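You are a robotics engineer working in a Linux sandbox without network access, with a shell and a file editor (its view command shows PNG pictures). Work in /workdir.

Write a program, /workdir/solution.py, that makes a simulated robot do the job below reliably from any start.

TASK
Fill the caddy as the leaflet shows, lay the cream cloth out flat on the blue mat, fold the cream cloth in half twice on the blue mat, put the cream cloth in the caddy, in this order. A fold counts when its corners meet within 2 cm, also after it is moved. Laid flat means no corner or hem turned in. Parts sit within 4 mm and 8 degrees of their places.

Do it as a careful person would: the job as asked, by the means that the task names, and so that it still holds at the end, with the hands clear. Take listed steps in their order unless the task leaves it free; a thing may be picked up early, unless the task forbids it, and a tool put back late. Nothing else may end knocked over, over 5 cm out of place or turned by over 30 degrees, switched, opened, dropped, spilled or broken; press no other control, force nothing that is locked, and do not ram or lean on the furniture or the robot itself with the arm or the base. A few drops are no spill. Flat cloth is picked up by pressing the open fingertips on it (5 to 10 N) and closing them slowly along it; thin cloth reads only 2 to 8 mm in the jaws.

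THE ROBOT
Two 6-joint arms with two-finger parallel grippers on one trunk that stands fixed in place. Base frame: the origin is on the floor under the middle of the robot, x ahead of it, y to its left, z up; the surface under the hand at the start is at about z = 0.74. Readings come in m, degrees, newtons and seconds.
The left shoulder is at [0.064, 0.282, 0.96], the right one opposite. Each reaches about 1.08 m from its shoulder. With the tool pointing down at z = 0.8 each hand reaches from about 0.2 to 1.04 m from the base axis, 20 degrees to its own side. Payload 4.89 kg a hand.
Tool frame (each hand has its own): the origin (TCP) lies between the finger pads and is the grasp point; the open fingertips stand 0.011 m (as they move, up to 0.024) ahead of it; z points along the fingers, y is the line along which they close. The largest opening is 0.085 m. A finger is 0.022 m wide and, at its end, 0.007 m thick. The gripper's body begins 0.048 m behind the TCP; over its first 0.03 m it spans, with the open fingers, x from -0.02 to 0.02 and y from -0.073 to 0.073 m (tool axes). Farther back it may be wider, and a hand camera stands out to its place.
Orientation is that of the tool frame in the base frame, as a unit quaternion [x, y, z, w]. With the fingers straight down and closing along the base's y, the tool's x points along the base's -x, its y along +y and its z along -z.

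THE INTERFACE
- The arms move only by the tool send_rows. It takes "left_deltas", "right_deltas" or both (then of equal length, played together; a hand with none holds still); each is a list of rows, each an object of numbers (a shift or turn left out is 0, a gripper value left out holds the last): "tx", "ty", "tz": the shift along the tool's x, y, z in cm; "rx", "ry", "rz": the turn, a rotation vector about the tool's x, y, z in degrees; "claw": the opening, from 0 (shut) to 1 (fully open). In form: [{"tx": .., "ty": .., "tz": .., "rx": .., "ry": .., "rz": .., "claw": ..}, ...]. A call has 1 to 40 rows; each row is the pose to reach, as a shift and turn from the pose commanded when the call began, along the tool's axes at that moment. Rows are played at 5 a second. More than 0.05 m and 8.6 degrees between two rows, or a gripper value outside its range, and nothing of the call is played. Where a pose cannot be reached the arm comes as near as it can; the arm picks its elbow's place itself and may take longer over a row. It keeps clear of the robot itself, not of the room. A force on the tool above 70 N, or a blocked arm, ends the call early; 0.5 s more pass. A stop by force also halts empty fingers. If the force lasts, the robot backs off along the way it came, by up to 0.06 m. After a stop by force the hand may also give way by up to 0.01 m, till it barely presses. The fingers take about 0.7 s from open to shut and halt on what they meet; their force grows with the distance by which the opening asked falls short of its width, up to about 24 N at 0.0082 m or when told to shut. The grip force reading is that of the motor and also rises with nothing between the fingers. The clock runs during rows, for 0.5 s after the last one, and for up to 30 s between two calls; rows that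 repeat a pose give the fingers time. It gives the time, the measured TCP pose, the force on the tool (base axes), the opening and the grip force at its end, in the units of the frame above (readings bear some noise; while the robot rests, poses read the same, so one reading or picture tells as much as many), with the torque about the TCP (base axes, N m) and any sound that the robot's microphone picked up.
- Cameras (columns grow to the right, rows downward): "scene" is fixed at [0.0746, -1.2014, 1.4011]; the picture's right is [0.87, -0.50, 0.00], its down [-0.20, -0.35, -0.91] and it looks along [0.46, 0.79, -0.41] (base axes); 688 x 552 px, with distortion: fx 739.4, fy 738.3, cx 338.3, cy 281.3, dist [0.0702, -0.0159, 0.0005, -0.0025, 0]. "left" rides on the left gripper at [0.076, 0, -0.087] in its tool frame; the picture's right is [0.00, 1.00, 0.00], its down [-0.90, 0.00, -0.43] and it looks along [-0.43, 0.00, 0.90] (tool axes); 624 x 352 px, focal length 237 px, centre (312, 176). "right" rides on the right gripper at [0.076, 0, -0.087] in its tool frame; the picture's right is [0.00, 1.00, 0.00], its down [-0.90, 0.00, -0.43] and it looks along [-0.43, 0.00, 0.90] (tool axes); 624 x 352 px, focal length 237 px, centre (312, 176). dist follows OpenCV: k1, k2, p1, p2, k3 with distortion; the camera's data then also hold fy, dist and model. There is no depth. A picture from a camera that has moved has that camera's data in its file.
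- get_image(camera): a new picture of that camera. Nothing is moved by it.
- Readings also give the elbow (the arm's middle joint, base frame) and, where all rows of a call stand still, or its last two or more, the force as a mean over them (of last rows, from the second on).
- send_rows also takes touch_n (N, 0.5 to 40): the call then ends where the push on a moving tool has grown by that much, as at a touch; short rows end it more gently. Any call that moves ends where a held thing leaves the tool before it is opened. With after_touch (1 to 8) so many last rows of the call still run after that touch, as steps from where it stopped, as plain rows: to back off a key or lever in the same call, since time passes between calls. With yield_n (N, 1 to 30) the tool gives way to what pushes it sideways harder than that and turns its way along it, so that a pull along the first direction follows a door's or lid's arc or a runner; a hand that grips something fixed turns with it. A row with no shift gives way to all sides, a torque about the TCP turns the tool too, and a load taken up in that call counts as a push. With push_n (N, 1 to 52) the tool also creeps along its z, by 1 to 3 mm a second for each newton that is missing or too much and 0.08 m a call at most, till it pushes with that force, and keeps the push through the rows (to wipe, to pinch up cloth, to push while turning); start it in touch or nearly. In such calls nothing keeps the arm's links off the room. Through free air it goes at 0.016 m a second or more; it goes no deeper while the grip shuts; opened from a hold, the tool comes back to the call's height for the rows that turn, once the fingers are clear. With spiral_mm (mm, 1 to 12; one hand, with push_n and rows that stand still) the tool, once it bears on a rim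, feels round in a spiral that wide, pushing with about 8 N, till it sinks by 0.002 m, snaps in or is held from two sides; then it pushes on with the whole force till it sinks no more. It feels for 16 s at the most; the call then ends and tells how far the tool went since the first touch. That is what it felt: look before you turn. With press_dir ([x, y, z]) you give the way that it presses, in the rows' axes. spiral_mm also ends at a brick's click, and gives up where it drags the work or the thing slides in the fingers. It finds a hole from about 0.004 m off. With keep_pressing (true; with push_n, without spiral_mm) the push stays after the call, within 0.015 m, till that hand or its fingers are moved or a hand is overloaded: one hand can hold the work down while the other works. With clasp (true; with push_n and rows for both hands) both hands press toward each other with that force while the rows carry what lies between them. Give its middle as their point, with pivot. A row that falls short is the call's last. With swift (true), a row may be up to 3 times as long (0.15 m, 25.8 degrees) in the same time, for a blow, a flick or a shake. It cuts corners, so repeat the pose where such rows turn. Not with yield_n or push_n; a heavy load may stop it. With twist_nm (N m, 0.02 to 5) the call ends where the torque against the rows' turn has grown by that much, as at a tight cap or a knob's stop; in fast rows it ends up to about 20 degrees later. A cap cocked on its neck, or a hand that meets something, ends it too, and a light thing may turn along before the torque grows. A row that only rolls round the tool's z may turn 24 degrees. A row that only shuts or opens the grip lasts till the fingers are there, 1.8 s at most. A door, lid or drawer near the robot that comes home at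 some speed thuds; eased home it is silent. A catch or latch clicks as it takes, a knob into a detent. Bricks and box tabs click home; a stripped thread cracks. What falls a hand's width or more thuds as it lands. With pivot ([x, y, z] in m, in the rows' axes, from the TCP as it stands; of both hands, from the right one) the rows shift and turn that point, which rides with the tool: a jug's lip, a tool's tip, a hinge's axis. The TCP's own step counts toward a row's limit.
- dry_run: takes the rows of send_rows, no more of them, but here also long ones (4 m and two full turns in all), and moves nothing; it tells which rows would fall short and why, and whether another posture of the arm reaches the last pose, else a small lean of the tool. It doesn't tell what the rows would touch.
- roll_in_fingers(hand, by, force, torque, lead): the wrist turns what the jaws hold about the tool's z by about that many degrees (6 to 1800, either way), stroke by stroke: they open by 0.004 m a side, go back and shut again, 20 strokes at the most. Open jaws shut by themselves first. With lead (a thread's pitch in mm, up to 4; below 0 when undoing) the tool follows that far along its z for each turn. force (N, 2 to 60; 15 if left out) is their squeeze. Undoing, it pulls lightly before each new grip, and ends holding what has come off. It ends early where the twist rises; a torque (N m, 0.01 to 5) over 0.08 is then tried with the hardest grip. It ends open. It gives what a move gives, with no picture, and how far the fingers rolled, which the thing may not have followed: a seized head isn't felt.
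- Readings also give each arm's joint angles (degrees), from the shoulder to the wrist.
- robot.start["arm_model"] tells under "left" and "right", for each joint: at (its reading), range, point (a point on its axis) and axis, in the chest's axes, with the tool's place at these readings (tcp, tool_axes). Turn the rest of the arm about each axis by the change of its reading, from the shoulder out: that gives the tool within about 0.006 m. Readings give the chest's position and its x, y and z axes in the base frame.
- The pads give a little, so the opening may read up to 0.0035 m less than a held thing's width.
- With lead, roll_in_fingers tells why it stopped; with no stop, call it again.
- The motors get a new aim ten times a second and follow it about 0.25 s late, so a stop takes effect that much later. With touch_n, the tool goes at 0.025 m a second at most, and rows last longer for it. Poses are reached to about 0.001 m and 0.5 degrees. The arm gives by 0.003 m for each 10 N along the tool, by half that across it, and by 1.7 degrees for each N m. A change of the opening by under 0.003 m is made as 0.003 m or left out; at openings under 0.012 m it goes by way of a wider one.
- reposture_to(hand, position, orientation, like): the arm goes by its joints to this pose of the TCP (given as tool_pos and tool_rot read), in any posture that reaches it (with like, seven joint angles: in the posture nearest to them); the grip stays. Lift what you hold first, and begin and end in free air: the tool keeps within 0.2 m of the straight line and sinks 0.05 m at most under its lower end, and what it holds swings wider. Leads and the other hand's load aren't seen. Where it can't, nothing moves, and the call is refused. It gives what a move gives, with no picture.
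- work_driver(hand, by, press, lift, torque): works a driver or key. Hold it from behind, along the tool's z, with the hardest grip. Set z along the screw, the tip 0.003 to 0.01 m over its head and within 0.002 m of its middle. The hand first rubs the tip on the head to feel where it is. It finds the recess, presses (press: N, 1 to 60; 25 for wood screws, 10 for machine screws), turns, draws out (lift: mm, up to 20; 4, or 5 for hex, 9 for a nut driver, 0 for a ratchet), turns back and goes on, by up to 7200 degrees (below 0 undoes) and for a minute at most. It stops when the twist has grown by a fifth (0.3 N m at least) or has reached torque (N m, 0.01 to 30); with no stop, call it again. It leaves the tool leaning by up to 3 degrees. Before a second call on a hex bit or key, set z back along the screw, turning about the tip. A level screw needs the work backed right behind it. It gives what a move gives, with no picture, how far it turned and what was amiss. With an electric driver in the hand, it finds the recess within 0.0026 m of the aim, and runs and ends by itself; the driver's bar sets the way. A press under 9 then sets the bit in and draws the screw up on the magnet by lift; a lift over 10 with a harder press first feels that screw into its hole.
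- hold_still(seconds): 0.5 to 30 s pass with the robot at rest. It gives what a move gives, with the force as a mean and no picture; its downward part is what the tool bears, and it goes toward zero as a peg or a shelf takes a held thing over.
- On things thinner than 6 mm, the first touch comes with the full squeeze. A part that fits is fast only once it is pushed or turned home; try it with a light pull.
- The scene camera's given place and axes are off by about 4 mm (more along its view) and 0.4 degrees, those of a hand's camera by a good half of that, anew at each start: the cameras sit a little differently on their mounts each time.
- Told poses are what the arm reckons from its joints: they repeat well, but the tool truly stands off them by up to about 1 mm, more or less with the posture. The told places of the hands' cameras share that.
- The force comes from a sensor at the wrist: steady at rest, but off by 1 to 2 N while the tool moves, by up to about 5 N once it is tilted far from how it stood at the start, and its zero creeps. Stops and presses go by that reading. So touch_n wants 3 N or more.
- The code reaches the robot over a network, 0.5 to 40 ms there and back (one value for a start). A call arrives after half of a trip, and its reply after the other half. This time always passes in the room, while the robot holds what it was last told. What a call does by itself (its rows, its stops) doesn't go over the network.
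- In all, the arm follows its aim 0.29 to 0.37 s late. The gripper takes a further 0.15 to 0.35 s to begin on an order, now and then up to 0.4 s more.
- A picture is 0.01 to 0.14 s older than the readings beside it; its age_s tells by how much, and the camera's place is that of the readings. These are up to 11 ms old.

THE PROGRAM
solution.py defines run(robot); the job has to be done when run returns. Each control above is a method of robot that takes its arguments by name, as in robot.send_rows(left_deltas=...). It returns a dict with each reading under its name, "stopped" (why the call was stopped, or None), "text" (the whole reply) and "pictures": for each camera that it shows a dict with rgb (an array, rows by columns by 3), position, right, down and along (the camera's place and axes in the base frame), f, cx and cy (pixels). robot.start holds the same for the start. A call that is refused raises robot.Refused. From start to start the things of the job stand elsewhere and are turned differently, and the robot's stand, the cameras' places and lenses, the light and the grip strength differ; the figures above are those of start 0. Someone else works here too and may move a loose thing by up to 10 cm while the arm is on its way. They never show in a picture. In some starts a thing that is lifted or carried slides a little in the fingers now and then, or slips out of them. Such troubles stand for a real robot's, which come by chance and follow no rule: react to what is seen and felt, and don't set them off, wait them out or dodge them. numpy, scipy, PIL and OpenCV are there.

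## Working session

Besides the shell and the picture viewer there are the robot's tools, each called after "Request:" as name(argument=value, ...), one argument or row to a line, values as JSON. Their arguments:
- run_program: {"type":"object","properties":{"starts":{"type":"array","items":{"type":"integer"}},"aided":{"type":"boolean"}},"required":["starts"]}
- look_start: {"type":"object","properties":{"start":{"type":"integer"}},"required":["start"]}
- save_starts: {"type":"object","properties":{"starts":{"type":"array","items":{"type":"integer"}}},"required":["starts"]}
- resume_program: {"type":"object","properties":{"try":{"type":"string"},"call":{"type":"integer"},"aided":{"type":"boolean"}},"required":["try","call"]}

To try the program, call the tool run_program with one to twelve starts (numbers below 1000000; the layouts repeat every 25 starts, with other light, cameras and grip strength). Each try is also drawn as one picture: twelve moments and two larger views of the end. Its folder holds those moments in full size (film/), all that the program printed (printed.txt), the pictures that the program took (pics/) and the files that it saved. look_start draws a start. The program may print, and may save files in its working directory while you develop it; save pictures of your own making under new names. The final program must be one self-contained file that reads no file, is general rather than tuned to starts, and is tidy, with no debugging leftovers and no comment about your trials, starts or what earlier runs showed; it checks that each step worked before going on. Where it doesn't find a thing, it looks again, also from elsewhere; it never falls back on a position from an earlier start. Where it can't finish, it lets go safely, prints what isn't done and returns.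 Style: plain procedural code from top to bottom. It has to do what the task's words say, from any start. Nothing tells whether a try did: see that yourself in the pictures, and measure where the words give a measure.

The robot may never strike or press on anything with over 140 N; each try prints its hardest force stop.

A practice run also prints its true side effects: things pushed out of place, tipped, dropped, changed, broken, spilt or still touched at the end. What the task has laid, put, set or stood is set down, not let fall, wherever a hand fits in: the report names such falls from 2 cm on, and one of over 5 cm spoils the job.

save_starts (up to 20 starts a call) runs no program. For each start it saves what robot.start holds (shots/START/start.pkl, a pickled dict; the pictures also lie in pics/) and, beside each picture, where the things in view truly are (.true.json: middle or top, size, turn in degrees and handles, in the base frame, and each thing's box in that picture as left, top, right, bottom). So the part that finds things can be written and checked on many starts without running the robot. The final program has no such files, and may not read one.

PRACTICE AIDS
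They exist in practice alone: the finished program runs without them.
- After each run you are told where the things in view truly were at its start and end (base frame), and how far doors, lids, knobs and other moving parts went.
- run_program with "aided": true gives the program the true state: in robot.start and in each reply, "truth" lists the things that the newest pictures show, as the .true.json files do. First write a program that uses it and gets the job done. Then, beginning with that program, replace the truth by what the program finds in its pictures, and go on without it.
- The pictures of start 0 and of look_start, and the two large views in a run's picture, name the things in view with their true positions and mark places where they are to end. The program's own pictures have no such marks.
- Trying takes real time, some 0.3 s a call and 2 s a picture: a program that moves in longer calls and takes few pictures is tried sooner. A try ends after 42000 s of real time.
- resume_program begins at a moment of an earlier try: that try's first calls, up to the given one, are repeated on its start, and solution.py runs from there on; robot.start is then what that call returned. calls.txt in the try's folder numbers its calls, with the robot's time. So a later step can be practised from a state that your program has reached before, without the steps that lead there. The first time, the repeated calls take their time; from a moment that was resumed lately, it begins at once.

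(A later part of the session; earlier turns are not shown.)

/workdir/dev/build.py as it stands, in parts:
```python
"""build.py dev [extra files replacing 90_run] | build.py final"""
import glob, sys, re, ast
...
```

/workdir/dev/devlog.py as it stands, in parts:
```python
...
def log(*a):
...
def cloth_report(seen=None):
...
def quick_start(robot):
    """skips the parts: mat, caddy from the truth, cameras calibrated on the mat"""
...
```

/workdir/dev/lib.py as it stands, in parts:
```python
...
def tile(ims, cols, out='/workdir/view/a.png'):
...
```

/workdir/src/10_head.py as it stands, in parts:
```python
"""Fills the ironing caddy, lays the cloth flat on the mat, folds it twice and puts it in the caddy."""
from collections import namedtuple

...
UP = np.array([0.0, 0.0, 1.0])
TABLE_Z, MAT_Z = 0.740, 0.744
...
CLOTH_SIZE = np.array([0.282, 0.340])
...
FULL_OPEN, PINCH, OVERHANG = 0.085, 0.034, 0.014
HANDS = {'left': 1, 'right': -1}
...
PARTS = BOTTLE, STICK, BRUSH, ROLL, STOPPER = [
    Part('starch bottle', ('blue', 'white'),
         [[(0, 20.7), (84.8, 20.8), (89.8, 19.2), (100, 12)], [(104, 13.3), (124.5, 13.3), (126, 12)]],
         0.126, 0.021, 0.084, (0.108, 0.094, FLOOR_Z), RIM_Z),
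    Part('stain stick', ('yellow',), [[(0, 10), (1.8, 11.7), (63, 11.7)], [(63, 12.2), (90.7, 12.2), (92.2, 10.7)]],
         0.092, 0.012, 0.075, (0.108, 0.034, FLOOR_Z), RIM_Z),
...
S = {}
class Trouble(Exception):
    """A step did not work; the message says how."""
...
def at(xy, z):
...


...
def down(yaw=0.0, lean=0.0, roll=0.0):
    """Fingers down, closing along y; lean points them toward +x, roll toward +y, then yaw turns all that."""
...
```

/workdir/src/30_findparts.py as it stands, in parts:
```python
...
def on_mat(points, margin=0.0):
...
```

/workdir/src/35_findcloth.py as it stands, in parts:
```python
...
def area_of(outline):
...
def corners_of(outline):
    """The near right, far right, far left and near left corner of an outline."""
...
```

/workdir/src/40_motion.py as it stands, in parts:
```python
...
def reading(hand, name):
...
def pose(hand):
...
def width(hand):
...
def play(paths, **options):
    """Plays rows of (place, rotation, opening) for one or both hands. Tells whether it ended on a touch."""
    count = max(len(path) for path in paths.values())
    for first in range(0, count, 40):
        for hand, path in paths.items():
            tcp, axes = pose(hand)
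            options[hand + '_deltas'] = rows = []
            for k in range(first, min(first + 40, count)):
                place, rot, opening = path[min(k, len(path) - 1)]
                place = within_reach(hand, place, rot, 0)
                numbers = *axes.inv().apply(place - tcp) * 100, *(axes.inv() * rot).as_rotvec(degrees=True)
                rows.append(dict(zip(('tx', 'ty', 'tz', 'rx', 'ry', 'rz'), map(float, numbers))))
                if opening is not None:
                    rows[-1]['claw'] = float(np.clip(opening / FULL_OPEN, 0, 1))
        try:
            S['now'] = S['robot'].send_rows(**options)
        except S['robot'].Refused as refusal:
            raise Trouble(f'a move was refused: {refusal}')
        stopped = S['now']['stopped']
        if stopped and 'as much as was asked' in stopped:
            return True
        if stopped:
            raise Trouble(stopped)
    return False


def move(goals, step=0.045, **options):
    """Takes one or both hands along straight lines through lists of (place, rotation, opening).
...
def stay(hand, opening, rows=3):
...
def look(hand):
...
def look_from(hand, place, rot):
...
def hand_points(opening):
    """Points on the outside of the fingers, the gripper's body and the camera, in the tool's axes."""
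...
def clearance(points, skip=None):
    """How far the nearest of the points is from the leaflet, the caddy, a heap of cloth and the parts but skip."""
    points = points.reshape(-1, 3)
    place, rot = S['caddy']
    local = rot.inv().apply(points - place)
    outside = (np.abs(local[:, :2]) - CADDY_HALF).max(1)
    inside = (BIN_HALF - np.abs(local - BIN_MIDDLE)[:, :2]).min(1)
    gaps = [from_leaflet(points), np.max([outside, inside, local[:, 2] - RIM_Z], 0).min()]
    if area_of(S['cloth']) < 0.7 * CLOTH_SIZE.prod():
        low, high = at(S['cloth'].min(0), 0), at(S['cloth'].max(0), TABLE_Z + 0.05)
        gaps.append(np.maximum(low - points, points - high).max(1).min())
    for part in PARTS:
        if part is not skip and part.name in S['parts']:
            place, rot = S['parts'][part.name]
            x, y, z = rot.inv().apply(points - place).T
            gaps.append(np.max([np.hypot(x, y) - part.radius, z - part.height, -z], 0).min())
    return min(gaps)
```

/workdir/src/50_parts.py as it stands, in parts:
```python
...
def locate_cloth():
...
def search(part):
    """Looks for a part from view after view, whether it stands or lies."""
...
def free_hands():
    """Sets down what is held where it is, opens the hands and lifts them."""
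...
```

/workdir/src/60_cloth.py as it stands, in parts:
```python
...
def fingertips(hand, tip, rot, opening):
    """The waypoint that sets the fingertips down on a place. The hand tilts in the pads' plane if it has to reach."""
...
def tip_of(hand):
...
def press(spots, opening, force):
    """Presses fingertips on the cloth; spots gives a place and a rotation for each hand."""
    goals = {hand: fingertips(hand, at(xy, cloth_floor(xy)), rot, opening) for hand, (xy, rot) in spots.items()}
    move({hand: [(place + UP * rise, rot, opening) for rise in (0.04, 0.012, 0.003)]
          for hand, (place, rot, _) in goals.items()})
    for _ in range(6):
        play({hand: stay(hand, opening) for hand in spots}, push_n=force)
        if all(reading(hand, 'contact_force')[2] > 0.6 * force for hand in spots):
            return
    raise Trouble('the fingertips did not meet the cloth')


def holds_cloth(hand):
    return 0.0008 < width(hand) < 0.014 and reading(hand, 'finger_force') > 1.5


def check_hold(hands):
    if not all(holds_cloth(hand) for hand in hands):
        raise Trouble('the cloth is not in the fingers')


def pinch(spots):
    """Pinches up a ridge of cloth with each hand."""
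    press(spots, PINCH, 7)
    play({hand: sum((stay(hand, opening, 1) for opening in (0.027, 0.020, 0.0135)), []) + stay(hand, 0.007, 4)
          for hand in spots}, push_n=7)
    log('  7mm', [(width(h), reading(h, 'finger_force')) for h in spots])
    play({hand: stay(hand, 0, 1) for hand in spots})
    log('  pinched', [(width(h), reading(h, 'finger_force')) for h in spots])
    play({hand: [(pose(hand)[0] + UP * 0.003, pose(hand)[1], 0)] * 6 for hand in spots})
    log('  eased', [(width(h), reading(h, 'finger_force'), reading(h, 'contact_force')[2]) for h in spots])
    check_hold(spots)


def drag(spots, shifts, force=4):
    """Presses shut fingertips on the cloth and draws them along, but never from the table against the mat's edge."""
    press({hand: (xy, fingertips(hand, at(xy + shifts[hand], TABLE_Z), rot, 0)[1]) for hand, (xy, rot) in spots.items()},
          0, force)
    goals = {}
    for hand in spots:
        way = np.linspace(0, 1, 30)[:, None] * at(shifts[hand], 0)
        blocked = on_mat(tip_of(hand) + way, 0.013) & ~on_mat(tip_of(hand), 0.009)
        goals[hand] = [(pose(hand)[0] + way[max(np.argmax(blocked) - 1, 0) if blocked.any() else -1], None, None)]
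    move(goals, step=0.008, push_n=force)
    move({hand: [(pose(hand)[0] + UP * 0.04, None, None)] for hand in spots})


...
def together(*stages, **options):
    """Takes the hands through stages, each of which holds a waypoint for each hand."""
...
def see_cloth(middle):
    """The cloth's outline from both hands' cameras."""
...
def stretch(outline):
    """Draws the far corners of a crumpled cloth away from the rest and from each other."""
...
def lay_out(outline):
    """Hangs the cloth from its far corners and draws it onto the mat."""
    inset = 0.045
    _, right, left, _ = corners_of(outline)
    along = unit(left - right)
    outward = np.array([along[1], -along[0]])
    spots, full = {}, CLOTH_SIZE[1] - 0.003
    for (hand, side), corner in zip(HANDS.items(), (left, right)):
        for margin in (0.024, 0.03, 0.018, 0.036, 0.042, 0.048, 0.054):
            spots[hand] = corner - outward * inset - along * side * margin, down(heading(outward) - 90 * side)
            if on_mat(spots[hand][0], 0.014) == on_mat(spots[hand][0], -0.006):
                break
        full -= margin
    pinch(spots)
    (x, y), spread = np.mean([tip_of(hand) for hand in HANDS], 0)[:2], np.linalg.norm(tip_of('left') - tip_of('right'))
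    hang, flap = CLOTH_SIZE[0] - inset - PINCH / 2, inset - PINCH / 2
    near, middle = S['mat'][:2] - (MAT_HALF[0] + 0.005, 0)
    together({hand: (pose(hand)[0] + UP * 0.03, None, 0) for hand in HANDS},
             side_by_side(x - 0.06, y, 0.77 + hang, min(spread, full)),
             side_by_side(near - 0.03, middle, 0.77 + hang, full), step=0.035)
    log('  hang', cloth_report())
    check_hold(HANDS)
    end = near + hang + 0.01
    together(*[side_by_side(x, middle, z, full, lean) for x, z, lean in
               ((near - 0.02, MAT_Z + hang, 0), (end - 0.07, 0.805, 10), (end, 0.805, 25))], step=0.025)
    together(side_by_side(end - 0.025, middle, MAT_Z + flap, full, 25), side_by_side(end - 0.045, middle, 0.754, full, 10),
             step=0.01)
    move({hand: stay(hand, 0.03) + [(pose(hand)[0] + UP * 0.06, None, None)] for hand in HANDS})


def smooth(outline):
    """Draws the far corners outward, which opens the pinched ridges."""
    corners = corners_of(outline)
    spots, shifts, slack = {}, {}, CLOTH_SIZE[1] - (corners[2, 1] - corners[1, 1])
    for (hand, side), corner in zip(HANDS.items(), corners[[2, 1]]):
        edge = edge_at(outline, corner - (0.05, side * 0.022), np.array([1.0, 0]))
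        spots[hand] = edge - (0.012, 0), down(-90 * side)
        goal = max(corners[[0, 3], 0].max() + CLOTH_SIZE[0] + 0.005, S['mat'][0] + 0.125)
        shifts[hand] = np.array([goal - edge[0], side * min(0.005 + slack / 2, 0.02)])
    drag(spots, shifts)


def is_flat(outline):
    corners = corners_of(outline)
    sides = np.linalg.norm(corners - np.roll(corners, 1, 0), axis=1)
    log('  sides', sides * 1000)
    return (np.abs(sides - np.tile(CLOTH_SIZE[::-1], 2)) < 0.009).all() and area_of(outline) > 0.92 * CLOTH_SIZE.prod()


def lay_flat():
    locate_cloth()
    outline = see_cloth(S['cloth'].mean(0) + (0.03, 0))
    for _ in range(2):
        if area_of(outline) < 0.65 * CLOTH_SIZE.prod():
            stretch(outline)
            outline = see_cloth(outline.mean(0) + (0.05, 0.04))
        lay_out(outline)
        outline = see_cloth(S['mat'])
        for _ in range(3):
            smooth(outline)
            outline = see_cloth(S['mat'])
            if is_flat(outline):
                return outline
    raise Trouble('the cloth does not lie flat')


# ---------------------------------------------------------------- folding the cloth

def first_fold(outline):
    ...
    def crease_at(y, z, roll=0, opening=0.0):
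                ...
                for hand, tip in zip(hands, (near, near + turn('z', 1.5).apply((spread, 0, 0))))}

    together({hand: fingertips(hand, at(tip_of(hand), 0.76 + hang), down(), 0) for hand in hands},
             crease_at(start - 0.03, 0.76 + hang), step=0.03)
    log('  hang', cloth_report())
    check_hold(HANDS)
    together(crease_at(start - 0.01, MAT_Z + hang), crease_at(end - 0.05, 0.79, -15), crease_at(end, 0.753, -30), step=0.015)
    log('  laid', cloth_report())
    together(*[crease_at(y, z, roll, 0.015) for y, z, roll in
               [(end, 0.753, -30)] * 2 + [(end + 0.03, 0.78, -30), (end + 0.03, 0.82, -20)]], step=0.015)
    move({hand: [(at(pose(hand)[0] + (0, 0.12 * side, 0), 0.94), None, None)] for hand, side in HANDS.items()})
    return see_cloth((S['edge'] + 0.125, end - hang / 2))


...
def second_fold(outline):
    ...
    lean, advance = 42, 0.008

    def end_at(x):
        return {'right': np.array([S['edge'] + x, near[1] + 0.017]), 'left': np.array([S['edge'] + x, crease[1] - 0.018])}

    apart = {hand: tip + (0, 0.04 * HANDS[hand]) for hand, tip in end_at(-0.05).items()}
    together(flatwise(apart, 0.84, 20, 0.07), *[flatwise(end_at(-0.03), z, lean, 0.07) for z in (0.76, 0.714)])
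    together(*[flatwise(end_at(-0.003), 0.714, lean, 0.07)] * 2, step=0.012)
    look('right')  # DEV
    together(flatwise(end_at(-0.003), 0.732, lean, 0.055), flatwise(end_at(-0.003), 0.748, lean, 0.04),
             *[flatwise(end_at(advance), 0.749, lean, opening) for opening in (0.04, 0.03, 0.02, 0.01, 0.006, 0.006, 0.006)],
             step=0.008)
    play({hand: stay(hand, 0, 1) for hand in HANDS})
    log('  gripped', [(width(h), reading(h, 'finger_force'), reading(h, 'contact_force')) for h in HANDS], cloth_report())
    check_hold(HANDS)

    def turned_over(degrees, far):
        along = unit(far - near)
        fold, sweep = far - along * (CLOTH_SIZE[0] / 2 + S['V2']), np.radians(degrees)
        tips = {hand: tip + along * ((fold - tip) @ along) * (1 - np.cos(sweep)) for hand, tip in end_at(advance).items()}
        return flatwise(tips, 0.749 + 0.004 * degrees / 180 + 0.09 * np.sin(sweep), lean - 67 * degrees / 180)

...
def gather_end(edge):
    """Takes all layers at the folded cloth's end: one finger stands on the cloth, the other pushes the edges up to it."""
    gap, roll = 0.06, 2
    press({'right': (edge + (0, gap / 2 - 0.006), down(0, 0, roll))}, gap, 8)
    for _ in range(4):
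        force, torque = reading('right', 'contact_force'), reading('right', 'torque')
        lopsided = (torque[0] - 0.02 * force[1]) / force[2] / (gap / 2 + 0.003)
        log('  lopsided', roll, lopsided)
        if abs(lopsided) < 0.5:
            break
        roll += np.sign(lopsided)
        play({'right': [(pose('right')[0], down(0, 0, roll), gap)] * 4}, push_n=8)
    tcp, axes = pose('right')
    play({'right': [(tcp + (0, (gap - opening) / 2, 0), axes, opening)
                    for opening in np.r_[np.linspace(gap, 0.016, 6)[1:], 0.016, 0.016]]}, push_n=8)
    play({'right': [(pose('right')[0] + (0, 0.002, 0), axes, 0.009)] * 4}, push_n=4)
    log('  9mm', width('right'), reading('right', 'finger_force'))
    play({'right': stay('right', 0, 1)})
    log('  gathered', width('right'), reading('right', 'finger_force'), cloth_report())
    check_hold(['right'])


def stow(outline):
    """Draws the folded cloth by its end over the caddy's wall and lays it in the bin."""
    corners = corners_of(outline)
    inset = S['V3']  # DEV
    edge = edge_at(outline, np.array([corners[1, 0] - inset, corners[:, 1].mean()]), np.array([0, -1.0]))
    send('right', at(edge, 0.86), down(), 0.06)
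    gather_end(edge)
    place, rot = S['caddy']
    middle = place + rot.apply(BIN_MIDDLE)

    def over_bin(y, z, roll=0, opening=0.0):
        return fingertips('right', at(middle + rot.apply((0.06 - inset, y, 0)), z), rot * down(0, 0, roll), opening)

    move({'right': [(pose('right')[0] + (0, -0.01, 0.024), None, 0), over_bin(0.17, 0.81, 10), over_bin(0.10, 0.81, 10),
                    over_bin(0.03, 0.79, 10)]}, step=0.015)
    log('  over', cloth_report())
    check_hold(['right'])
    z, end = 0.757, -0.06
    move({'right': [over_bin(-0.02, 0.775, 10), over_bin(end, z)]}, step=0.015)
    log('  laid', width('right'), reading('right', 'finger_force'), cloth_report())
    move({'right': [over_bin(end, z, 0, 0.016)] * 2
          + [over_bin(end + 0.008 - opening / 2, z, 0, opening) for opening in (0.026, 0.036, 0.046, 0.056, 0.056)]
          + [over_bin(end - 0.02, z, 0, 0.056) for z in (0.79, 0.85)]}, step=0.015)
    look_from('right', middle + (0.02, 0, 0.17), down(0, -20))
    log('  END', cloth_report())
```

```bash
cd /workdir; cp src/60_cloth.py dev/60_cloth_v2.py; python3 - <<'EOF'
import re
p='/workdir/src/40_motion.py'; s=open(p).read()
s=s.replace('''    count = max(len(path) for path in paths.values())
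    for first in range(0, count, 40):
''','''    first, count = 0, max(len(path) for path in paths.values())
    while first < count:
''')
s=s.replace('''        if stopped:
            raise Trouble(stopped)
    return False
''','''        if stopped and 'left the tool' in stopped and 'held' not in S:  # Cloth that settles in the fingers does this too.
            log('  SETTLED', stopped, [(width(h), reading(h, 'finger_force')) for h in paths])
            first += max(int(re.search(r'row (\\d+)|$', stopped).group(1) or 40) - 2, 1)
        elif stopped:
            raise Trouble(stopped)
        else:
            first += 40
    return False
''')
s=s.replace("    if area_of(S['cloth']) < 0.7 * CLOTH_SIZE.prod():","    if S['filled'] < len(PARTS) and area_of(S['cloth']) < 0.7 * CLOTH_SIZE.prod():")
open(p,'w').write(s)
p='/workdir/src/10_head.py'; s=open(p).read()
s=s.replace("from collections import namedtuple","import re\nfrom collections import namedtuple")
open(p,'w').write(s)

p='/workdir/src/60_cloth.py'; s=open(p).read()
s=s.replace("return 0.0008 < width(hand) < 0.014","return 0.0004 < width(hand) < 0.014")
s=s.replace('''    if not all(holds_cloth(hand) for hand in hands):
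''','''    log('  hold?', [(width(h), reading(h, 'finger_force')) for h in hands])
    if not all(holds_cloth(hand) for hand in hands):
''')
s=s.replace('''    move({hand: [(place + UP * rise, rot, opening) for rise in (0.04, 0.012, 0.003)]
''','''    if min(clearance(place + rot.apply(hand_points(opening))) for place, rot, _ in goals.values()) < 0.003:
        raise Trouble('there is no room for the hands at the cloth')
    move({hand: [(place + UP * rise, rot, opening) for rise in (0.04, 0.012, 0.003)]
''')
a=s.index('def pinch(spots)'); b=s.index('def drag(')
s=s[:a]+'''def shut(hands):
    """Shuts the fingers and eases them off the ground, whose friction keeps them from gripping fully."""
    play({hand: stay(hand, 0, 1) for hand in hands})
    log('  shut', [(width(h), reading(h, 'finger_force')) for h in hands])
    play({hand: [(pose(hand)[0] + UP * 0.003, pose(hand)[1], 0)] * 6 for hand in hands})
    check_hold(hands)


def pinch(spots):
    """Pinches up a ridge of cloth with each hand."""
    press(spots, PINCH, 7)
    play({hand: sum((stay(hand, opening, 1) for opening in (0.027, 0.020, 0.0135)), []) + stay(hand, 0.007, 4)
          for hand in spots}, push_n=7)
    shut(spots)


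'''+s[b:]
s=s.replace('''    hang, flap = CLOTH_SIZE[0]''','''    full = min(full, spread + 0.03)
    hang, flap = CLOTH_SIZE[0]''')
s=s.replace('''    log('  hang', cloth_report())
    check_hold(HANDS)
    end = near + hang + 0.01''','''    log('  hang', [(width(h), reading(h, 'finger_force')) for h in HANDS], cloth_report())
    end = near + hang + 0.01''')
s=s.replace("goal = max(corners[[0, 3], 0].max() + CLOTH_SIZE[0] + 0.005, S['mat'][0] + 0.125)","goal = np.clip(corners[[0, 3], 0].max() + CLOTH_SIZE[0] + 0.005, S['mat'][0] + 0.125, S['mat'][0] + 0.165)")
a=s.index('def is_flat('); b=s.index('# ---------------------------------------------------------------- folding the cloth')
s=s[:a]+'''def is_flat(outline):
    corners = corners_of(outline)
    sides = np.linalg.norm(corners - np.roll(corners, 1, 0), axis=1)
    log('  sides', sides * 1000)
    return ((np.abs(sides - np.tile(CLOTH_SIZE[::-1], 2)) < 0.009).all() and on_mat(corners).all()
            and area_of(outline) > 0.92 * CLOTH_SIZE.prod())


def lay_flat(outline):
    if area_of(outline) < 0.65 * CLOTH_SIZE.prod():
        stretch(outline)
        outline = see_cloth(outline.mean(0) + (0.05, 0.04))
    lay_out(outline)
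    outline = see_cloth(S['mat'])
    for _ in range(3):
        smooth(outline)
        outline = see_cloth(S['mat'])
        if is_flat(outline):
            break
    return outline


'''+s[b:]
s=s.replace('''    log('  hang', cloth_report())
    check_hold(HANDS)
    together(crease_at(start - 0.01''','''    log('  hang', [(width(h), reading(h, 'finger_force')) for h in HANDS], cloth_report())
    together(crease_at(start - 0.01''')
s=s.replace('''    together(*[crease_at(y, z, roll, 0.015) for y, z, roll in
               [(end, 0.753, -30)] * 2 + [(end + 0.03, 0.78, -30), (end + 0.03, 0.82, -20)]], step=0.015)
    move({hand: [(at(pose(hand)[0] + (0, 0.12 * side, 0), 0.94), None, None)] for hand, side in HANDS.items()})
''','''    together(*[crease_at(y, z, -30, 0.015) for y, z in [(end, 0.753)] * 2 + [(end + 0.025, 0.785)]], step=0.015)
    together({hand: fingertips(hand, at(tip_of(hand) + (-0.02, 0.09 * side, 0), 0.86), down(), 0.015)
              for hand, side in HANDS.items()}, step=0.03)
''')
s=s.replace("    look('right')  # DEV\n","")
s=s.replace("CLOTH_SIZE[0] / 2 + S['V2']","CLOTH_SIZE[0] / 2 + 0.004")
a=s.index("    play({'right': [(pose('right')[0] + (0, 0.002, 0), axes, 0.009)]"); b=s.index('def stow(')
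s=s[:a]+'''    for _ in range(3):
        play({'right': stay('right', 0.016, 3)}, push_n=2.5)
        log('  16mm', width('right'), reading('right', 'finger_force'), reading('right', 'contact_force'))
        shut(['right'])
        if reading('right', 'finger_force') > 15:
            break
    log('  gathered', cloth_report())


'''+s[b:]
s=s.replace("    gap, roll = 0.06, 2\n","    gap, roll = S['V1'], 2\n")
s=s.replace("    inset = S['V3']  # DEV\n","    inset = 0.045\n")
a=s.index("    z, end = 0.757, -0.06")
s=s[:a]+'''    z, end, roll = 0.757, -0.06, S['V2']
    move({'right': [over_bin(-0.02, 0.775, 10), over_bin(end, z, roll)]}, step=0.015)
    log('  laid', width('right'), reading('right', 'finger_force'), cloth_report())
    move({'right': [over_bin(end, z, roll, 0.016)] * 2
          + [over_bin(end + 0.008 - opening / 2, z, 0, opening) for opening in (0.026, 0.036, 0.046, 0.056, 0.056)]
          + [over_bin(end - 0.02, z, 0, 0.056) for z in (0.79, 0.82)]}, step=0.015)
    look('right')  # DEV
    log('  RELEASED', cloth_report())
    pat = lambda y, z: fingertips('right', at(middle + rot.apply((0.06 - inset, y, 0)), z), rot * down(90), 0.05)
    move({'right': [pat(end + S['V3'][0], 0.80), pat(end + S['V3'][0], 0.78)]})
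    move({'right': [pat(end + S['V3'][1], 0.748)]}, step=0.005, touch_n=5)
    look('right')  # DEV
    log('  PAT', tip_of('right')[2], cloth_report())
    move({'right': [(at(pose('right')[0], 0.85), None, None)]}, step=0.02)
    look_from('right', middle + (0.02, 0, 0.17), down(0, -20))
    log('  END', cloth_report())


def folds_in(outline):
    """How often the cloth has been folded neatly, by the size of its outline; None if it has no such shape."""
    size = np.sort(cv2.minAreaRect(np.float32(outline))[1])
    log('  size', size * 1000, area_of(outline) / size.prod())
    if is_flat(outline):
        return 0
    for folds, neat in ((1, (0.175, 0.272)), (2, (0.151, 0.174))):
        if (np.abs(size - neat) < 0.012).all() and area_of(outline) > 0.85 * size.prod():
            return folds


def fold_and_stow():
    """Takes the cloth through its steps. After each, the cloth's outline tells which one is due."""
    steps, outline = [lay_flat, first_fold, second_fold, stow], None
    for _ in range(6):
        try:
            if outline is None:
                locate_cloth()
                outline = see_cloth(S['cloth'].mean(0) + (0.03, 0))
            folds = folds_in(outline)
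            step = lay_flat if folds is None else steps[folds + 1]
            log('STEP', step.__name__)
            outline = step(outline)
            if step is stow:
                return
        except Trouble as trouble:
            log('TROUBLE', trouble, [pose(h)[0] for h in HANDS])
            free_hands()
            outline = None
    raise Trouble('the cloth could not be folded and put away')
'''
open(p,'w').write(s)
EOF
cat > dev/c1.py <<'EOF'

def run(robot):
    quick_start(robot)
    S['filled'] = 5
    S['leaflet'] = at(S['mat'][:2] + (0.23, -0.05), TABLE_Z), Rot.identity()
    n = int(os.getcwd().split('start')[-1])
    k = STARTS.index(n)
    S['V1'] = [0.06, 0.05][k % 2]
    S['V2'] = [0, -20, 0][k % 3]
    S['V3'] = [(0, 0), (0, 0), (-0.01, 0.008)][k % 3]
    log('VARIANT', S['V1'], S['V2'], S['V3'])
    try:
        fold_and_stow()
    except Trouble as trouble:
        log('GAVE UP', trouble)
STARTS = [4, 9, 18, 20, 22, 3, 34, 43, 29, 47, 45, 28]
EOF
python3 dev/build.py dev dev/c1.py
```

```text
1505 lines
```

Request:
run_program(
  starts=[4,9,18,20,22,3,34,43,29,47,45,28],
  aided=true,
)

```text
start 4: the program ran to its end; ended at 167 s after 83 calls; force stops 0; side effects: none; picture: runs/054_start4/film.png
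truly, at the start (base frame, m): blue starch bottle middle [0.716, 0.271, 0.803], turned 68.0 degrees; yellow stain stick middle [0.926, 0.381, 0.786], turned 6.0 degrees; round clothes brush middle [0.797, 0.227, 0.793], turned 91.0 degrees; green lint roll middle [0.858, 0.297, 0.79], turned -24.0 degrees; orange stopper middle [0.736, 0.377, 0.752], turned -155.0 degrees; cream cloth middle [0.567, 0.287, 0.739], its own corners [[0.445, 0.455, 0.701], [0.443, 0.12, 0.715], [0.709, 0.124, 0.745], [0.696, 0.456, 0.741]], 94% lying open; blue mat top [0.675, -0.055, 0.744], turned -90.0 degrees; caddy top [0.623, -0.425, 0.744], turned -90.0 degrees; caddy middle [0.66, -0.425, 0.772], turned -90.0 degrees
truly, at the end (base frame, m): blue starch bottle middle [0.716, 0.271, 0.803], turned 68.0 degrees; yellow stain stick middle [0.926, 0.381, 0.786], turned 6.0 degrees; round clothes brush middle [0.797, 0.227, 0.793], turned 91.0 degrees; green lint roll middle [0.858, 0.297, 0.79], turned -24.0 degrees; orange stopper middle [0.736, 0.377, 0.752], turned -155.0 degrees; cream cloth middle [0.616, -0.436, 0.751], its own corners [[0.665, -0.523, 0.754], [0.665, -0.519, 0.75], [0.672, -0.517, 0.747], [0.662, -0.516, 0.746]], 24% lying open; blue mat top [0.675, -0.055, 0.744], turned -90.0 degrees; caddy top [0.623, -0.425, 0.744], turned -90.0 degrees; caddy middle [0.66, -0.425, 0.772], turned -90.0 degrees

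start 9: the program ran to its end; ended at 163 s after 89 calls; force stops 0; side effects: none; picture: runs/054_start9/film.png
truly, at the start (base frame, m): blue starch bottle middle [0.924, 0.105, 0.803], turned -161.0 degrees; yellow stain stick middle [0.784, 0.079, 0.786], turned 73.0 degrees; round clothes brush middle [0.828, 0.219, 0.793], turned -81.0 degrees; green lint roll middle [0.817, 0.144, 0.79], turned 40.0 degrees; orange stopper middle [0.915, 0.241, 0.752], turned -5.0 degrees; cream cloth middle [0.639, 0.214, 0.74], its own corners [[0.511, 0.404, 0.741], [0.489, 0.065, 0.719], [0.758, 0.03, 0.745], [0.791, 0.369, 0.741]], 100% lying open; blue mat top [0.725, -0.155, 0.744], turned -90.0 degrees; caddy top [0.673, -0.525, 0.744], turned -90.0 degrees
truly, at the end (base frame, m): blue starch bottle middle [0.924, 0.105, 0.803], turned -161.0 degrees; yellow stain stick middle [0.824, 0.105, 0.752], turned 124.0 degrees; round clothes brush middle [0.828, 0.219, 0.793], turned -81.0 degrees; green lint roll middle [0.817, 0.144, 0.79], turned 40.0 degrees; orange stopper middle [0.915, 0.241, 0.752], turned -5.0 degrees; cream cloth middle [0.672, -0.51, 0.751], its own corners [[0.716, -0.62, 0.762], [0.716, -0.61, 0.76], [0.723, -0.609, 0.746], [0.781, -0.444, 0.747]], 28% lying open; blue mat top [0.725, -0.155, 0.744], turned -90.0 degrees; caddy top [0.673, -0.525, 0.744], turned -90.0 degrees; caddy middle [0.71, -0.525, 0.772], turned -90.0 degrees

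start 18: the program ran to its end; ended at 92 s after 50 calls; force stops 0; side effects: pressing cloth is still touched; picture: runs/054_start18/film.png
truly, at the start (base frame, m): blue starch bottle middle [0.941, 0.138, 0.803], turned 56.0 degrees; yellow stain stick middle [0.891, 0.354, 0.786], turned -137.0 degrees; round clothes brush middle [0.9, 0.267, 0.793], turned 124.0 degrees; green lint roll middle [0.96, 0.354, 0.79], turned 3.0 degrees; orange stopper middle [0.848, 0.174, 0.752], turned -172.0 degrees; cream cloth middle [0.667, 0.247, 0.739], its own corners [[0.544, 0.43, 0.715], [0.547, 0.09, 0.698], [0.795, 0.07, 0.745], [0.809, 0.411, 0.741]], 96% lying open; blue mat top [0.775, -0.105, 0.744], turned -90.0 degrees; caddy top [0.723, -0.475, 0.744], turned -90.0 degrees
truly, at the end (base frame, m): blue starch bottle middle [0.941, 0.138, 0.803], turned 56.0 degrees; yellow stain stick middle [0.891, 0.354, 0.786], turned -137.0 degrees; green lint roll middle [0.96, 0.354, 0.79], turned 3.0 degrees; orange stopper middle [0.848, 0.174, 0.752], turned -172.0 degrees; cream cloth middle [0.686, -0.004, 0.745], its own corners [[0.541, -0.091, 0.732], [0.548, -0.089, 0.739], [0.827, -0.081, 0.745], [0.819, -0.079, 0.745]], 52% lying open; blue mat top [0.775, -0.105, 0.744], turned -90.0 degrees; caddy top [0.723, -0.475, 0.744], turned -90.0 degrees; leaflet middle [1.132, -0.101, 0.873], turned -96.0 degrees

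start 20: the program ran to its end; ended at 103 s after 61 calls; force stops 0; side effects: pressing cloth is still touched; picture: runs/054_start20/film.png
truly, at the start (base frame, m): blue starch bottle middle [0.93, 0.282, 0.803], turned 66.0 degrees; yellow stain stick middle [0.836, 0.348, 0.786], turned -12.0 degrees; round clothes brush middle [1.017, 0.3, 0.793], turned 179.0 degrees; green lint roll middle [0.861, 0.459, 0.79], turned 57.0 degrees; orange stopper middle [0.775, 0.333, 0.752], turned 77.0 degrees; cream cloth middle [0.623, 0.387, 0.74], its own corners [[0.493, 0.566, 0.716], [0.491, 0.226, 0.713], [0.757, 0.215, 0.745], [0.761, 0.555, 0.741]], 100% lying open; blue mat top [0.725, 0.045, 0.744], turned -90.0 degrees; caddy top [0.673, -0.325, 0.744], turned -90.0 degrees; caddy middle [0.71, -0.325, 0.772], turned -90.0 degrees
truly, at the end (base frame, m): blue starch bottle middle [0.93, 0.282, 0.803], turned 66.0 degrees; yellow stain stick middle [0.836, 0.348, 0.786], turned -12.0 degrees; round clothes brush middle [1.017, 0.3, 0.793], turned 179.0 degrees; green lint roll middle [0.861, 0.459, 0.79], turned 57.0 degrees; cream cloth middle [0.871, -0.025, 0.746], its own corners [[0.716, 0.142, 0.745], [0.843, -0.16, 0.745], [0.995, -0.201, 0.741], [0.995, 0.136, 0.741]], 85% lying open; blue mat top [0.725, 0.045, 0.744], turned -90.0 degrees; caddy top [0.673, -0.325, 0.744], turned -90.0 degrees; leaflet middle [1.101, -0.062, 0.873], turned -89.0 degrees; caddy middle [0.71, -0.325, 0.772], turned -90.0 degrees

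start 22: the program ran to its end; ended at 179 s after 87 calls; force stops 0; side effects: none; picture: runs/054_start22/film.png
truly, at the start (base frame, m): blue starch bottle middle [0.719, 0.116, 0.803], turned -119.0 degrees; yellow stain stick middle [0.725, 0.19, 0.786], turned -103.0 degrees; round clothes brush middle [0.732, 0.266, 0.793], turned 7.0 degrees; green lint roll middle [0.911, 0.003, 0.79], turned 108.0 degrees; orange stopper middle [0.818, 0.143, 0.752], turned -146.0 degrees; cream cloth middle [0.53, 0.192, 0.74], its own corners [[0.394, 0.366, 0.717], [0.391, 0.026, 0.73], [0.669, 0.022, 0.745], [0.664, 0.364, 0.741]], 100% lying open; blue mat top [0.625, -0.155, 0.744], turned -90.0 degrees; caddy top [0.573, -0.525, 0.744], turned -90.0 degrees; caddy middle [0.61, -0.525, 0.772], turned -90.0 degrees
truly, at the end (base frame, m): blue starch bottle middle [0.719, 0.116, 0.803], turned -119.0 degrees; yellow stain stick middle [0.725, 0.19, 0.786], turned -103.0 degrees; round clothes brush middle [0.732, 0.266, 0.793], turned 7.0 degrees; green lint roll middle [0.911, 0.003, 0.79], turned 108.0 degrees; orange stopper middle [0.818, 0.143, 0.752], turned -146.0 degrees; cream cloth middle [0.564, -0.536, 0.751], its own corners [[0.622, -0.625, 0.751], [0.623, -0.617, 0.752], [0.623, -0.611, 0.746], [0.621, -0.608, 0.746]], 25% lying open; blue mat top [0.625, -0.155, 0.744], turned -90.0 degrees; caddy top [0.573, -0.525, 0.744], turned -90.0 degrees; caddy middle [0.61, -0.525, 0.772], turned -90.0 degrees; leaflet middle [0.933, -0.306, 0.873], turned -102.0 degrees

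start 3: the program ran to its end; ended at 226 s after 107 calls; force stops 0; side effects: none; picture: runs/054_start3/film.png
truly, at the start (base frame, m): blue starch bottle middle [0.954, 0.144, 0.803], turned -94.0 degrees; yellow stain stick middle [0.859, 0.247, 0.786], turned 133.0 degrees; round clothes brush middle [0.648, 0.442, 0.793], turned -176.0 degrees; green lint roll middle [0.838, 0.319, 0.79], turned -29.0 degrees; orange stopper middle [0.938, 0.276, 0.752], turned 30.0 degrees; cream cloth middle [0.638, 0.274, 0.752], its own corners [[0.55, 0.393, 0.743], [0.557, 0.166, 0.741], [0.689, 0.156, 0.741], [0.715, 0.388, 0.741]], 41% lying open; blue mat top [0.725, -0.055, 0.744], turned -90.0 degrees; caddy top [0.673, -0.425, 0.744], turned -90.0 degrees; caddy middle [0.71, -0.425, 0.772], turned -90.0 degrees
truly, at the end (base frame, m): blue starch bottle middle [0.954, 0.144, 0.803], turned -94.0 degrees; yellow stain stick middle [0.859, 0.247, 0.786], turned 133.0 degrees; round clothes brush middle [0.648, 0.442, 0.793], turned -176.0 degrees; green lint roll middle [0.838, 0.319, 0.79], turned -29.0 degrees; orange stopper middle [0.938, 0.276, 0.752], turned 30.0 degrees; cream cloth middle [0.832, -0.117, 0.753], its own corners [[0.657, 0.019, 0.745], [0.822, -0.274, 0.743], [0.937, -0.257, 0.743], [0.928, 0.016, 0.741]], 64% lying open; blue mat top [0.725, -0.055, 0.744], turned -90.0 degrees; caddy top [0.673, -0.425, 0.744], turned -90.0 degrees; caddy middle [0.71, -0.425, 0.772], turned -90.0 degrees; leaflet middle [1.066, -0.131, 0.873], turned -103.0 degrees

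start 34: the program ran to its end; ended at 169 s after 82 calls; force stops 0; side effects: none; picture: runs/054_start34/film.png
truly, at the start (base frame, m): blue starch bottle middle [0.924, 0.105, 0.803], turned -161.0 degrees; yellow stain stick middle [0.784, 0.079, 0.786], turned 73.0 degrees; round clothes brush middle [0.828, 0.219, 0.793], turned -81.0 degrees; green lint roll middle [0.817, 0.144, 0.79], turned 40.0 degrees; orange stopper middle [0.915, 0.241, 0.752], turned -5.0 degrees; cream cloth middle [0.639, 0.214, 0.74], its own corners [[0.511, 0.404, 0.741], [0.489, 0.065, 0.719], [0.758, 0.03, 0.745], [0.791, 0.369, 0.741]], 100% lying open; blue mat top [0.725, -0.155, 0.744], turned -90.0 degrees; caddy top [0.673, -0.525, 0.744], turned -90.0 degrees
truly, at the end (base frame, m): blue starch bottle middle [0.924, 0.105, 0.803], turned -161.0 degrees; yellow stain stick middle [0.784, 0.079, 0.786], turned 72.0 degrees; round clothes brush middle [0.828, 0.219, 0.793], turned -81.0 degrees; green lint roll middle [0.817, 0.144, 0.79], turned 40.0 degrees; orange stopper middle [0.915, 0.241, 0.752], turned -5.0 degrees; cream cloth middle [0.67, -0.516, 0.751], its own corners [[0.727, -0.623, 0.746], [0.72, -0.607, 0.746], [0.73, -0.607, 0.746], [0.77, -0.44, 0.747]], 28% lying open; blue mat top [0.725, -0.155, 0.744], turned -90.0 degrees; caddy top [0.673, -0.525, 0.744], turned -90.0 degrees; caddy middle [0.71, -0.525, 0.772], turned -90.0 degrees

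start 43: the program ran to its end; ended at 92 s after 50 calls; force stops 0; side effects: pressing cloth is still touched; picture: runs/054_start43/film.png
truly, at the start (base frame, m): blue starch bottle middle [0.941, 0.137, 0.803], turned 56.0 degrees; yellow stain stick middle [0.891, 0.354, 0.786], turned -137.0 degrees; round clothes brush middle [0.9, 0.267, 0.793], turned 124.0 degrees; green lint roll middle [0.96, 0.353, 0.79], turned 3.0 degrees; orange stopper middle [0.848, 0.174, 0.752], turned -172.0 degrees; cream cloth middle [0.668, 0.247, 0.739], its own corners [[0.544, 0.43, 0.715], [0.547, 0.09, 0.698], [0.795, 0.07, 0.745], [0.809, 0.411, 0.741]], 96% lying open; blue mat top [0.775, -0.105, 0.744], turned -90.0 degrees; caddy top [0.723, -0.475, 0.744], turned -90.0 degrees
truly, at the end (base frame, m): blue starch bottle middle [0.941, 0.137, 0.803], turned 56.0 degrees; yellow stain stick middle [0.891, 0.354, 0.786], turned -137.0 degrees; round clothes brush middle [0.9, 0.267, 0.793], turned 124.0 degrees; green lint roll middle [0.96, 0.353, 0.79], turned 3.0 degrees; orange stopper middle [0.848, 0.174, 0.752], turned -172.0 degrees; cream cloth middle [0.685, -0.005, 0.745], its own corners [[0.54, -0.093, 0.73], [0.547, -0.09, 0.739], [0.828, -0.084, 0.745], [0.817, -0.081, 0.745]], 52% lying open; blue mat top [0.775, -0.105, 0.744], turned -90.0 degrees; caddy top [0.723, -0.475, 0.744], turned -90.0 degrees; leaflet middle [1.132, -0.101, 0.873], turned -96.0 degrees

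start 29: the program ran to its end; ended at 157 s after 81 calls; force stops 0; side effects: none; picture: runs/054_start29/film.png
truly, at the start (base frame, m): blue starch bottle middle [0.716, 0.271, 0.803], turned 68.0 degrees; yellow stain stick middle [0.926, 0.381, 0.786], turned 6.0 degrees; round clothes brush middle [0.797, 0.227, 0.793], turned 91.0 degrees; green lint roll middle [0.858, 0.297, 0.79], turned -24.0 degrees; orange stopper middle [0.736, 0.377, 0.752], turned -155.0 degrees; cream cloth middle [0.567, 0.287, 0.739], its own corners [[0.445, 0.455, 0.701], [0.443, 0.12, 0.715], [0.709, 0.124, 0.745], [0.696, 0.456, 0.741]], 94% lying open; blue mat top [0.675, -0.055, 0.744], turned -90.0 degrees; caddy top [0.623, -0.425, 0.744], turned -90.0 degrees; caddy middle [0.66, -0.425, 0.772], turned -90.0 degrees
truly, at the end (base frame, m): blue starch bottle middle [0.716, 0.271, 0.803], turned 68.0 degrees; yellow stain stick middle [0.926, 0.381, 0.786], turned 6.0 degrees; round clothes brush middle [0.797, 0.227, 0.793], turned 91.0 degrees; green lint roll middle [0.858, 0.297, 0.79], turned -24.0 degrees; orange stopper middle [0.736, 0.377, 0.752], turned -155.0 degrees; cream cloth middle [0.615, -0.436, 0.751], its own corners [[0.678, -0.516, 0.757], [0.673, -0.512, 0.756], [0.677, -0.51, 0.746], [0.663, -0.496, 0.746]], 24% lying open; blue mat top [0.675, -0.055, 0.744], turned -90.0 degrees; caddy top [0.623, -0.425, 0.744], turned -90.0 degrees; caddy middle [0.66, -0.425, 0.772], turned -90.0 degrees

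start 47: the program ran to its end; ended at 164 s after 85 calls; force stops 0; side effects: none; picture: runs/054_start47/film.png
truly, at the start (base frame, m): blue starch bottle middle [0.719, 0.116, 0.803], turned -119.0 degrees; yellow stain stick middle [0.725, 0.19, 0.786], turned -103.0 degrees; round clothes brush middle [0.732, 0.266, 0.793], turned 7.0 degrees; green lint roll middle [0.911, 0.003, 0.79], turned 108.0 degrees; orange stopper middle [0.818, 0.143, 0.752], turned -146.0 degrees; cream cloth middle [0.53, 0.192, 0.74], its own corners [[0.394, 0.366, 0.717], [0.391, 0.026, 0.73], [0.669, 0.022, 0.745], [0.664, 0.364, 0.741]], 100% lying open; blue mat top [0.625, -0.155, 0.744], turned -90.0 degrees; caddy top [0.573, -0.525, 0.744], turned -90.0 degrees; caddy middle [0.61, -0.525, 0.772], turned -90.0 degrees; leaflet middle [0.933, -0.306, 0.873], turned -102.0 degrees
truly, at the end (base frame, m): blue starch bottle middle [0.719, 0.116, 0.803], turned -119.0 degrees; yellow stain stick middle [0.725, 0.19, 0.786], turned -103.0 degrees; round clothes brush middle [0.732, 0.266, 0.793], turned 7.0 degrees; green lint roll middle [0.911, 0.003, 0.79], turned 108.0 degrees; orange stopper middle [0.818, 0.143, 0.752], turned -146.0 degrees; cream cloth middle [0.571, -0.525, 0.752], its own corners [[0.623, -0.62, 0.75], [0.614, -0.61, 0.753], [0.627, -0.611, 0.746], [0.613, -0.603, 0.746]], 23% lying open; blue mat top [0.625, -0.155, 0.744], turned -90.0 degrees; caddy top [0.573, -0.525, 0.744], turned -90.0 degrees; caddy middle [0.61, -0.525, 0.772], turned -90.0 degrees; leaflet middle [0.933, -0.306, 0.873], turned -102.0 degrees

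start 45: the program ran to its end; ended at 163 s after 85 calls; force stops 0; side effects: none; picture: runs/054_start45/film.png
truly, at the start (base frame, m): blue starch bottle middle [0.93, 0.282, 0.803], turned 66.0 degrees; yellow stain stick middle [0.836, 0.348, 0.786], turned -12.0 degrees; round clothes brush middle [1.017, 0.3, 0.793], turned 179.0 degrees; green lint roll middle [0.861, 0.459, 0.79], turned 57.0 degrees; orange stopper middle [0.775, 0.333, 0.752], turned 77.0 degrees; cream cloth middle [0.623, 0.387, 0.74], its own corners [[0.493, 0.566, 0.716], [0.491, 0.226, 0.713], [0.757, 0.215, 0.745], [0.761, 0.555, 0.741]], 100% lying open; blue mat top [0.725, 0.045, 0.744], turned -90.0 degrees; caddy top [0.673, -0.325, 0.744], turned -90.0 degrees
truly, at the end (base frame, m): blue starch bottle middle [0.93, 0.282, 0.803], turned 66.0 degrees; yellow stain stick middle [0.836, 0.348, 0.786], turned -12.0 degrees; round clothes brush middle [1.017, 0.3, 0.793], turned 179.0 degrees; green lint roll middle [0.861, 0.459, 0.79], turned 57.0 degrees; orange stopper middle [0.775, 0.333, 0.752], turned 77.0 degrees; cream cloth middle [0.669, -0.338, 0.751], its own corners [[0.721, -0.419, 0.762], [0.712, -0.423, 0.755], [0.725, -0.423, 0.749], [0.718, -0.415, 0.745]], 25% lying open; blue mat top [0.725, 0.045, 0.744], turned -90.0 degrees; caddy top [0.673, -0.325, 0.744], turned -90.0 degrees; caddy middle [0.71, -0.325, 0.772], turned -90.0 degrees

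start 28: the program ran to its end; ended at 211 s after 97 calls; force stops 0; side effects: none; picture: runs/054_start28/film.png
truly, at the start (base frame, m): blue starch bottle middle [0.954, 0.144, 0.803], turned -94.0 degrees; yellow stain stick middle [0.859, 0.247, 0.786], turned 133.0 degrees; round clothes brush middle [0.648, 0.442, 0.793], turned -176.0 degrees; green lint roll middle [0.838, 0.319, 0.79], turned -29.0 degrees; orange stopper middle [0.938, 0.276, 0.752], turned 30.0 degrees; cream cloth middle [0.638, 0.274, 0.752], its own corners [[0.55, 0.393, 0.743], [0.557, 0.166, 0.741], [0.689, 0.156, 0.741], [0.715, 0.388, 0.741]], 41% lying open; blue mat top [0.725, -0.055, 0.744], turned -90.0 degrees; caddy top [0.673, -0.425, 0.744], turned -90.0 degrees
truly, at the end (base frame, m): blue starch bottle middle [0.954, 0.144, 0.803], turned -94.0 degrees; yellow stain stick middle [0.859, 0.247, 0.786], turned 133.0 degrees; round clothes brush middle [0.648, 0.442, 0.793], turned -176.0 degrees; green lint roll middle [0.838, 0.319, 0.79], turned -29.0 degrees; orange stopper middle [0.938, 0.276, 0.752], turned 30.0 degrees; cream cloth middle [0.743, 0.339, 0.748], its own corners [[0.631, 0.438, 0.75], [0.608, 0.196, 0.741], [0.825, 0.183, 0.742], [0.839, 0.498, 0.741]], 67% lying open; blue mat top [0.725, -0.055, 0.744], turned -90.0 degrees; caddy top [0.673, -0.425, 0.744], turned -90.0 degrees; leaflet middle [1.066, -0.131, 0.873], turned -103.0 degrees
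```

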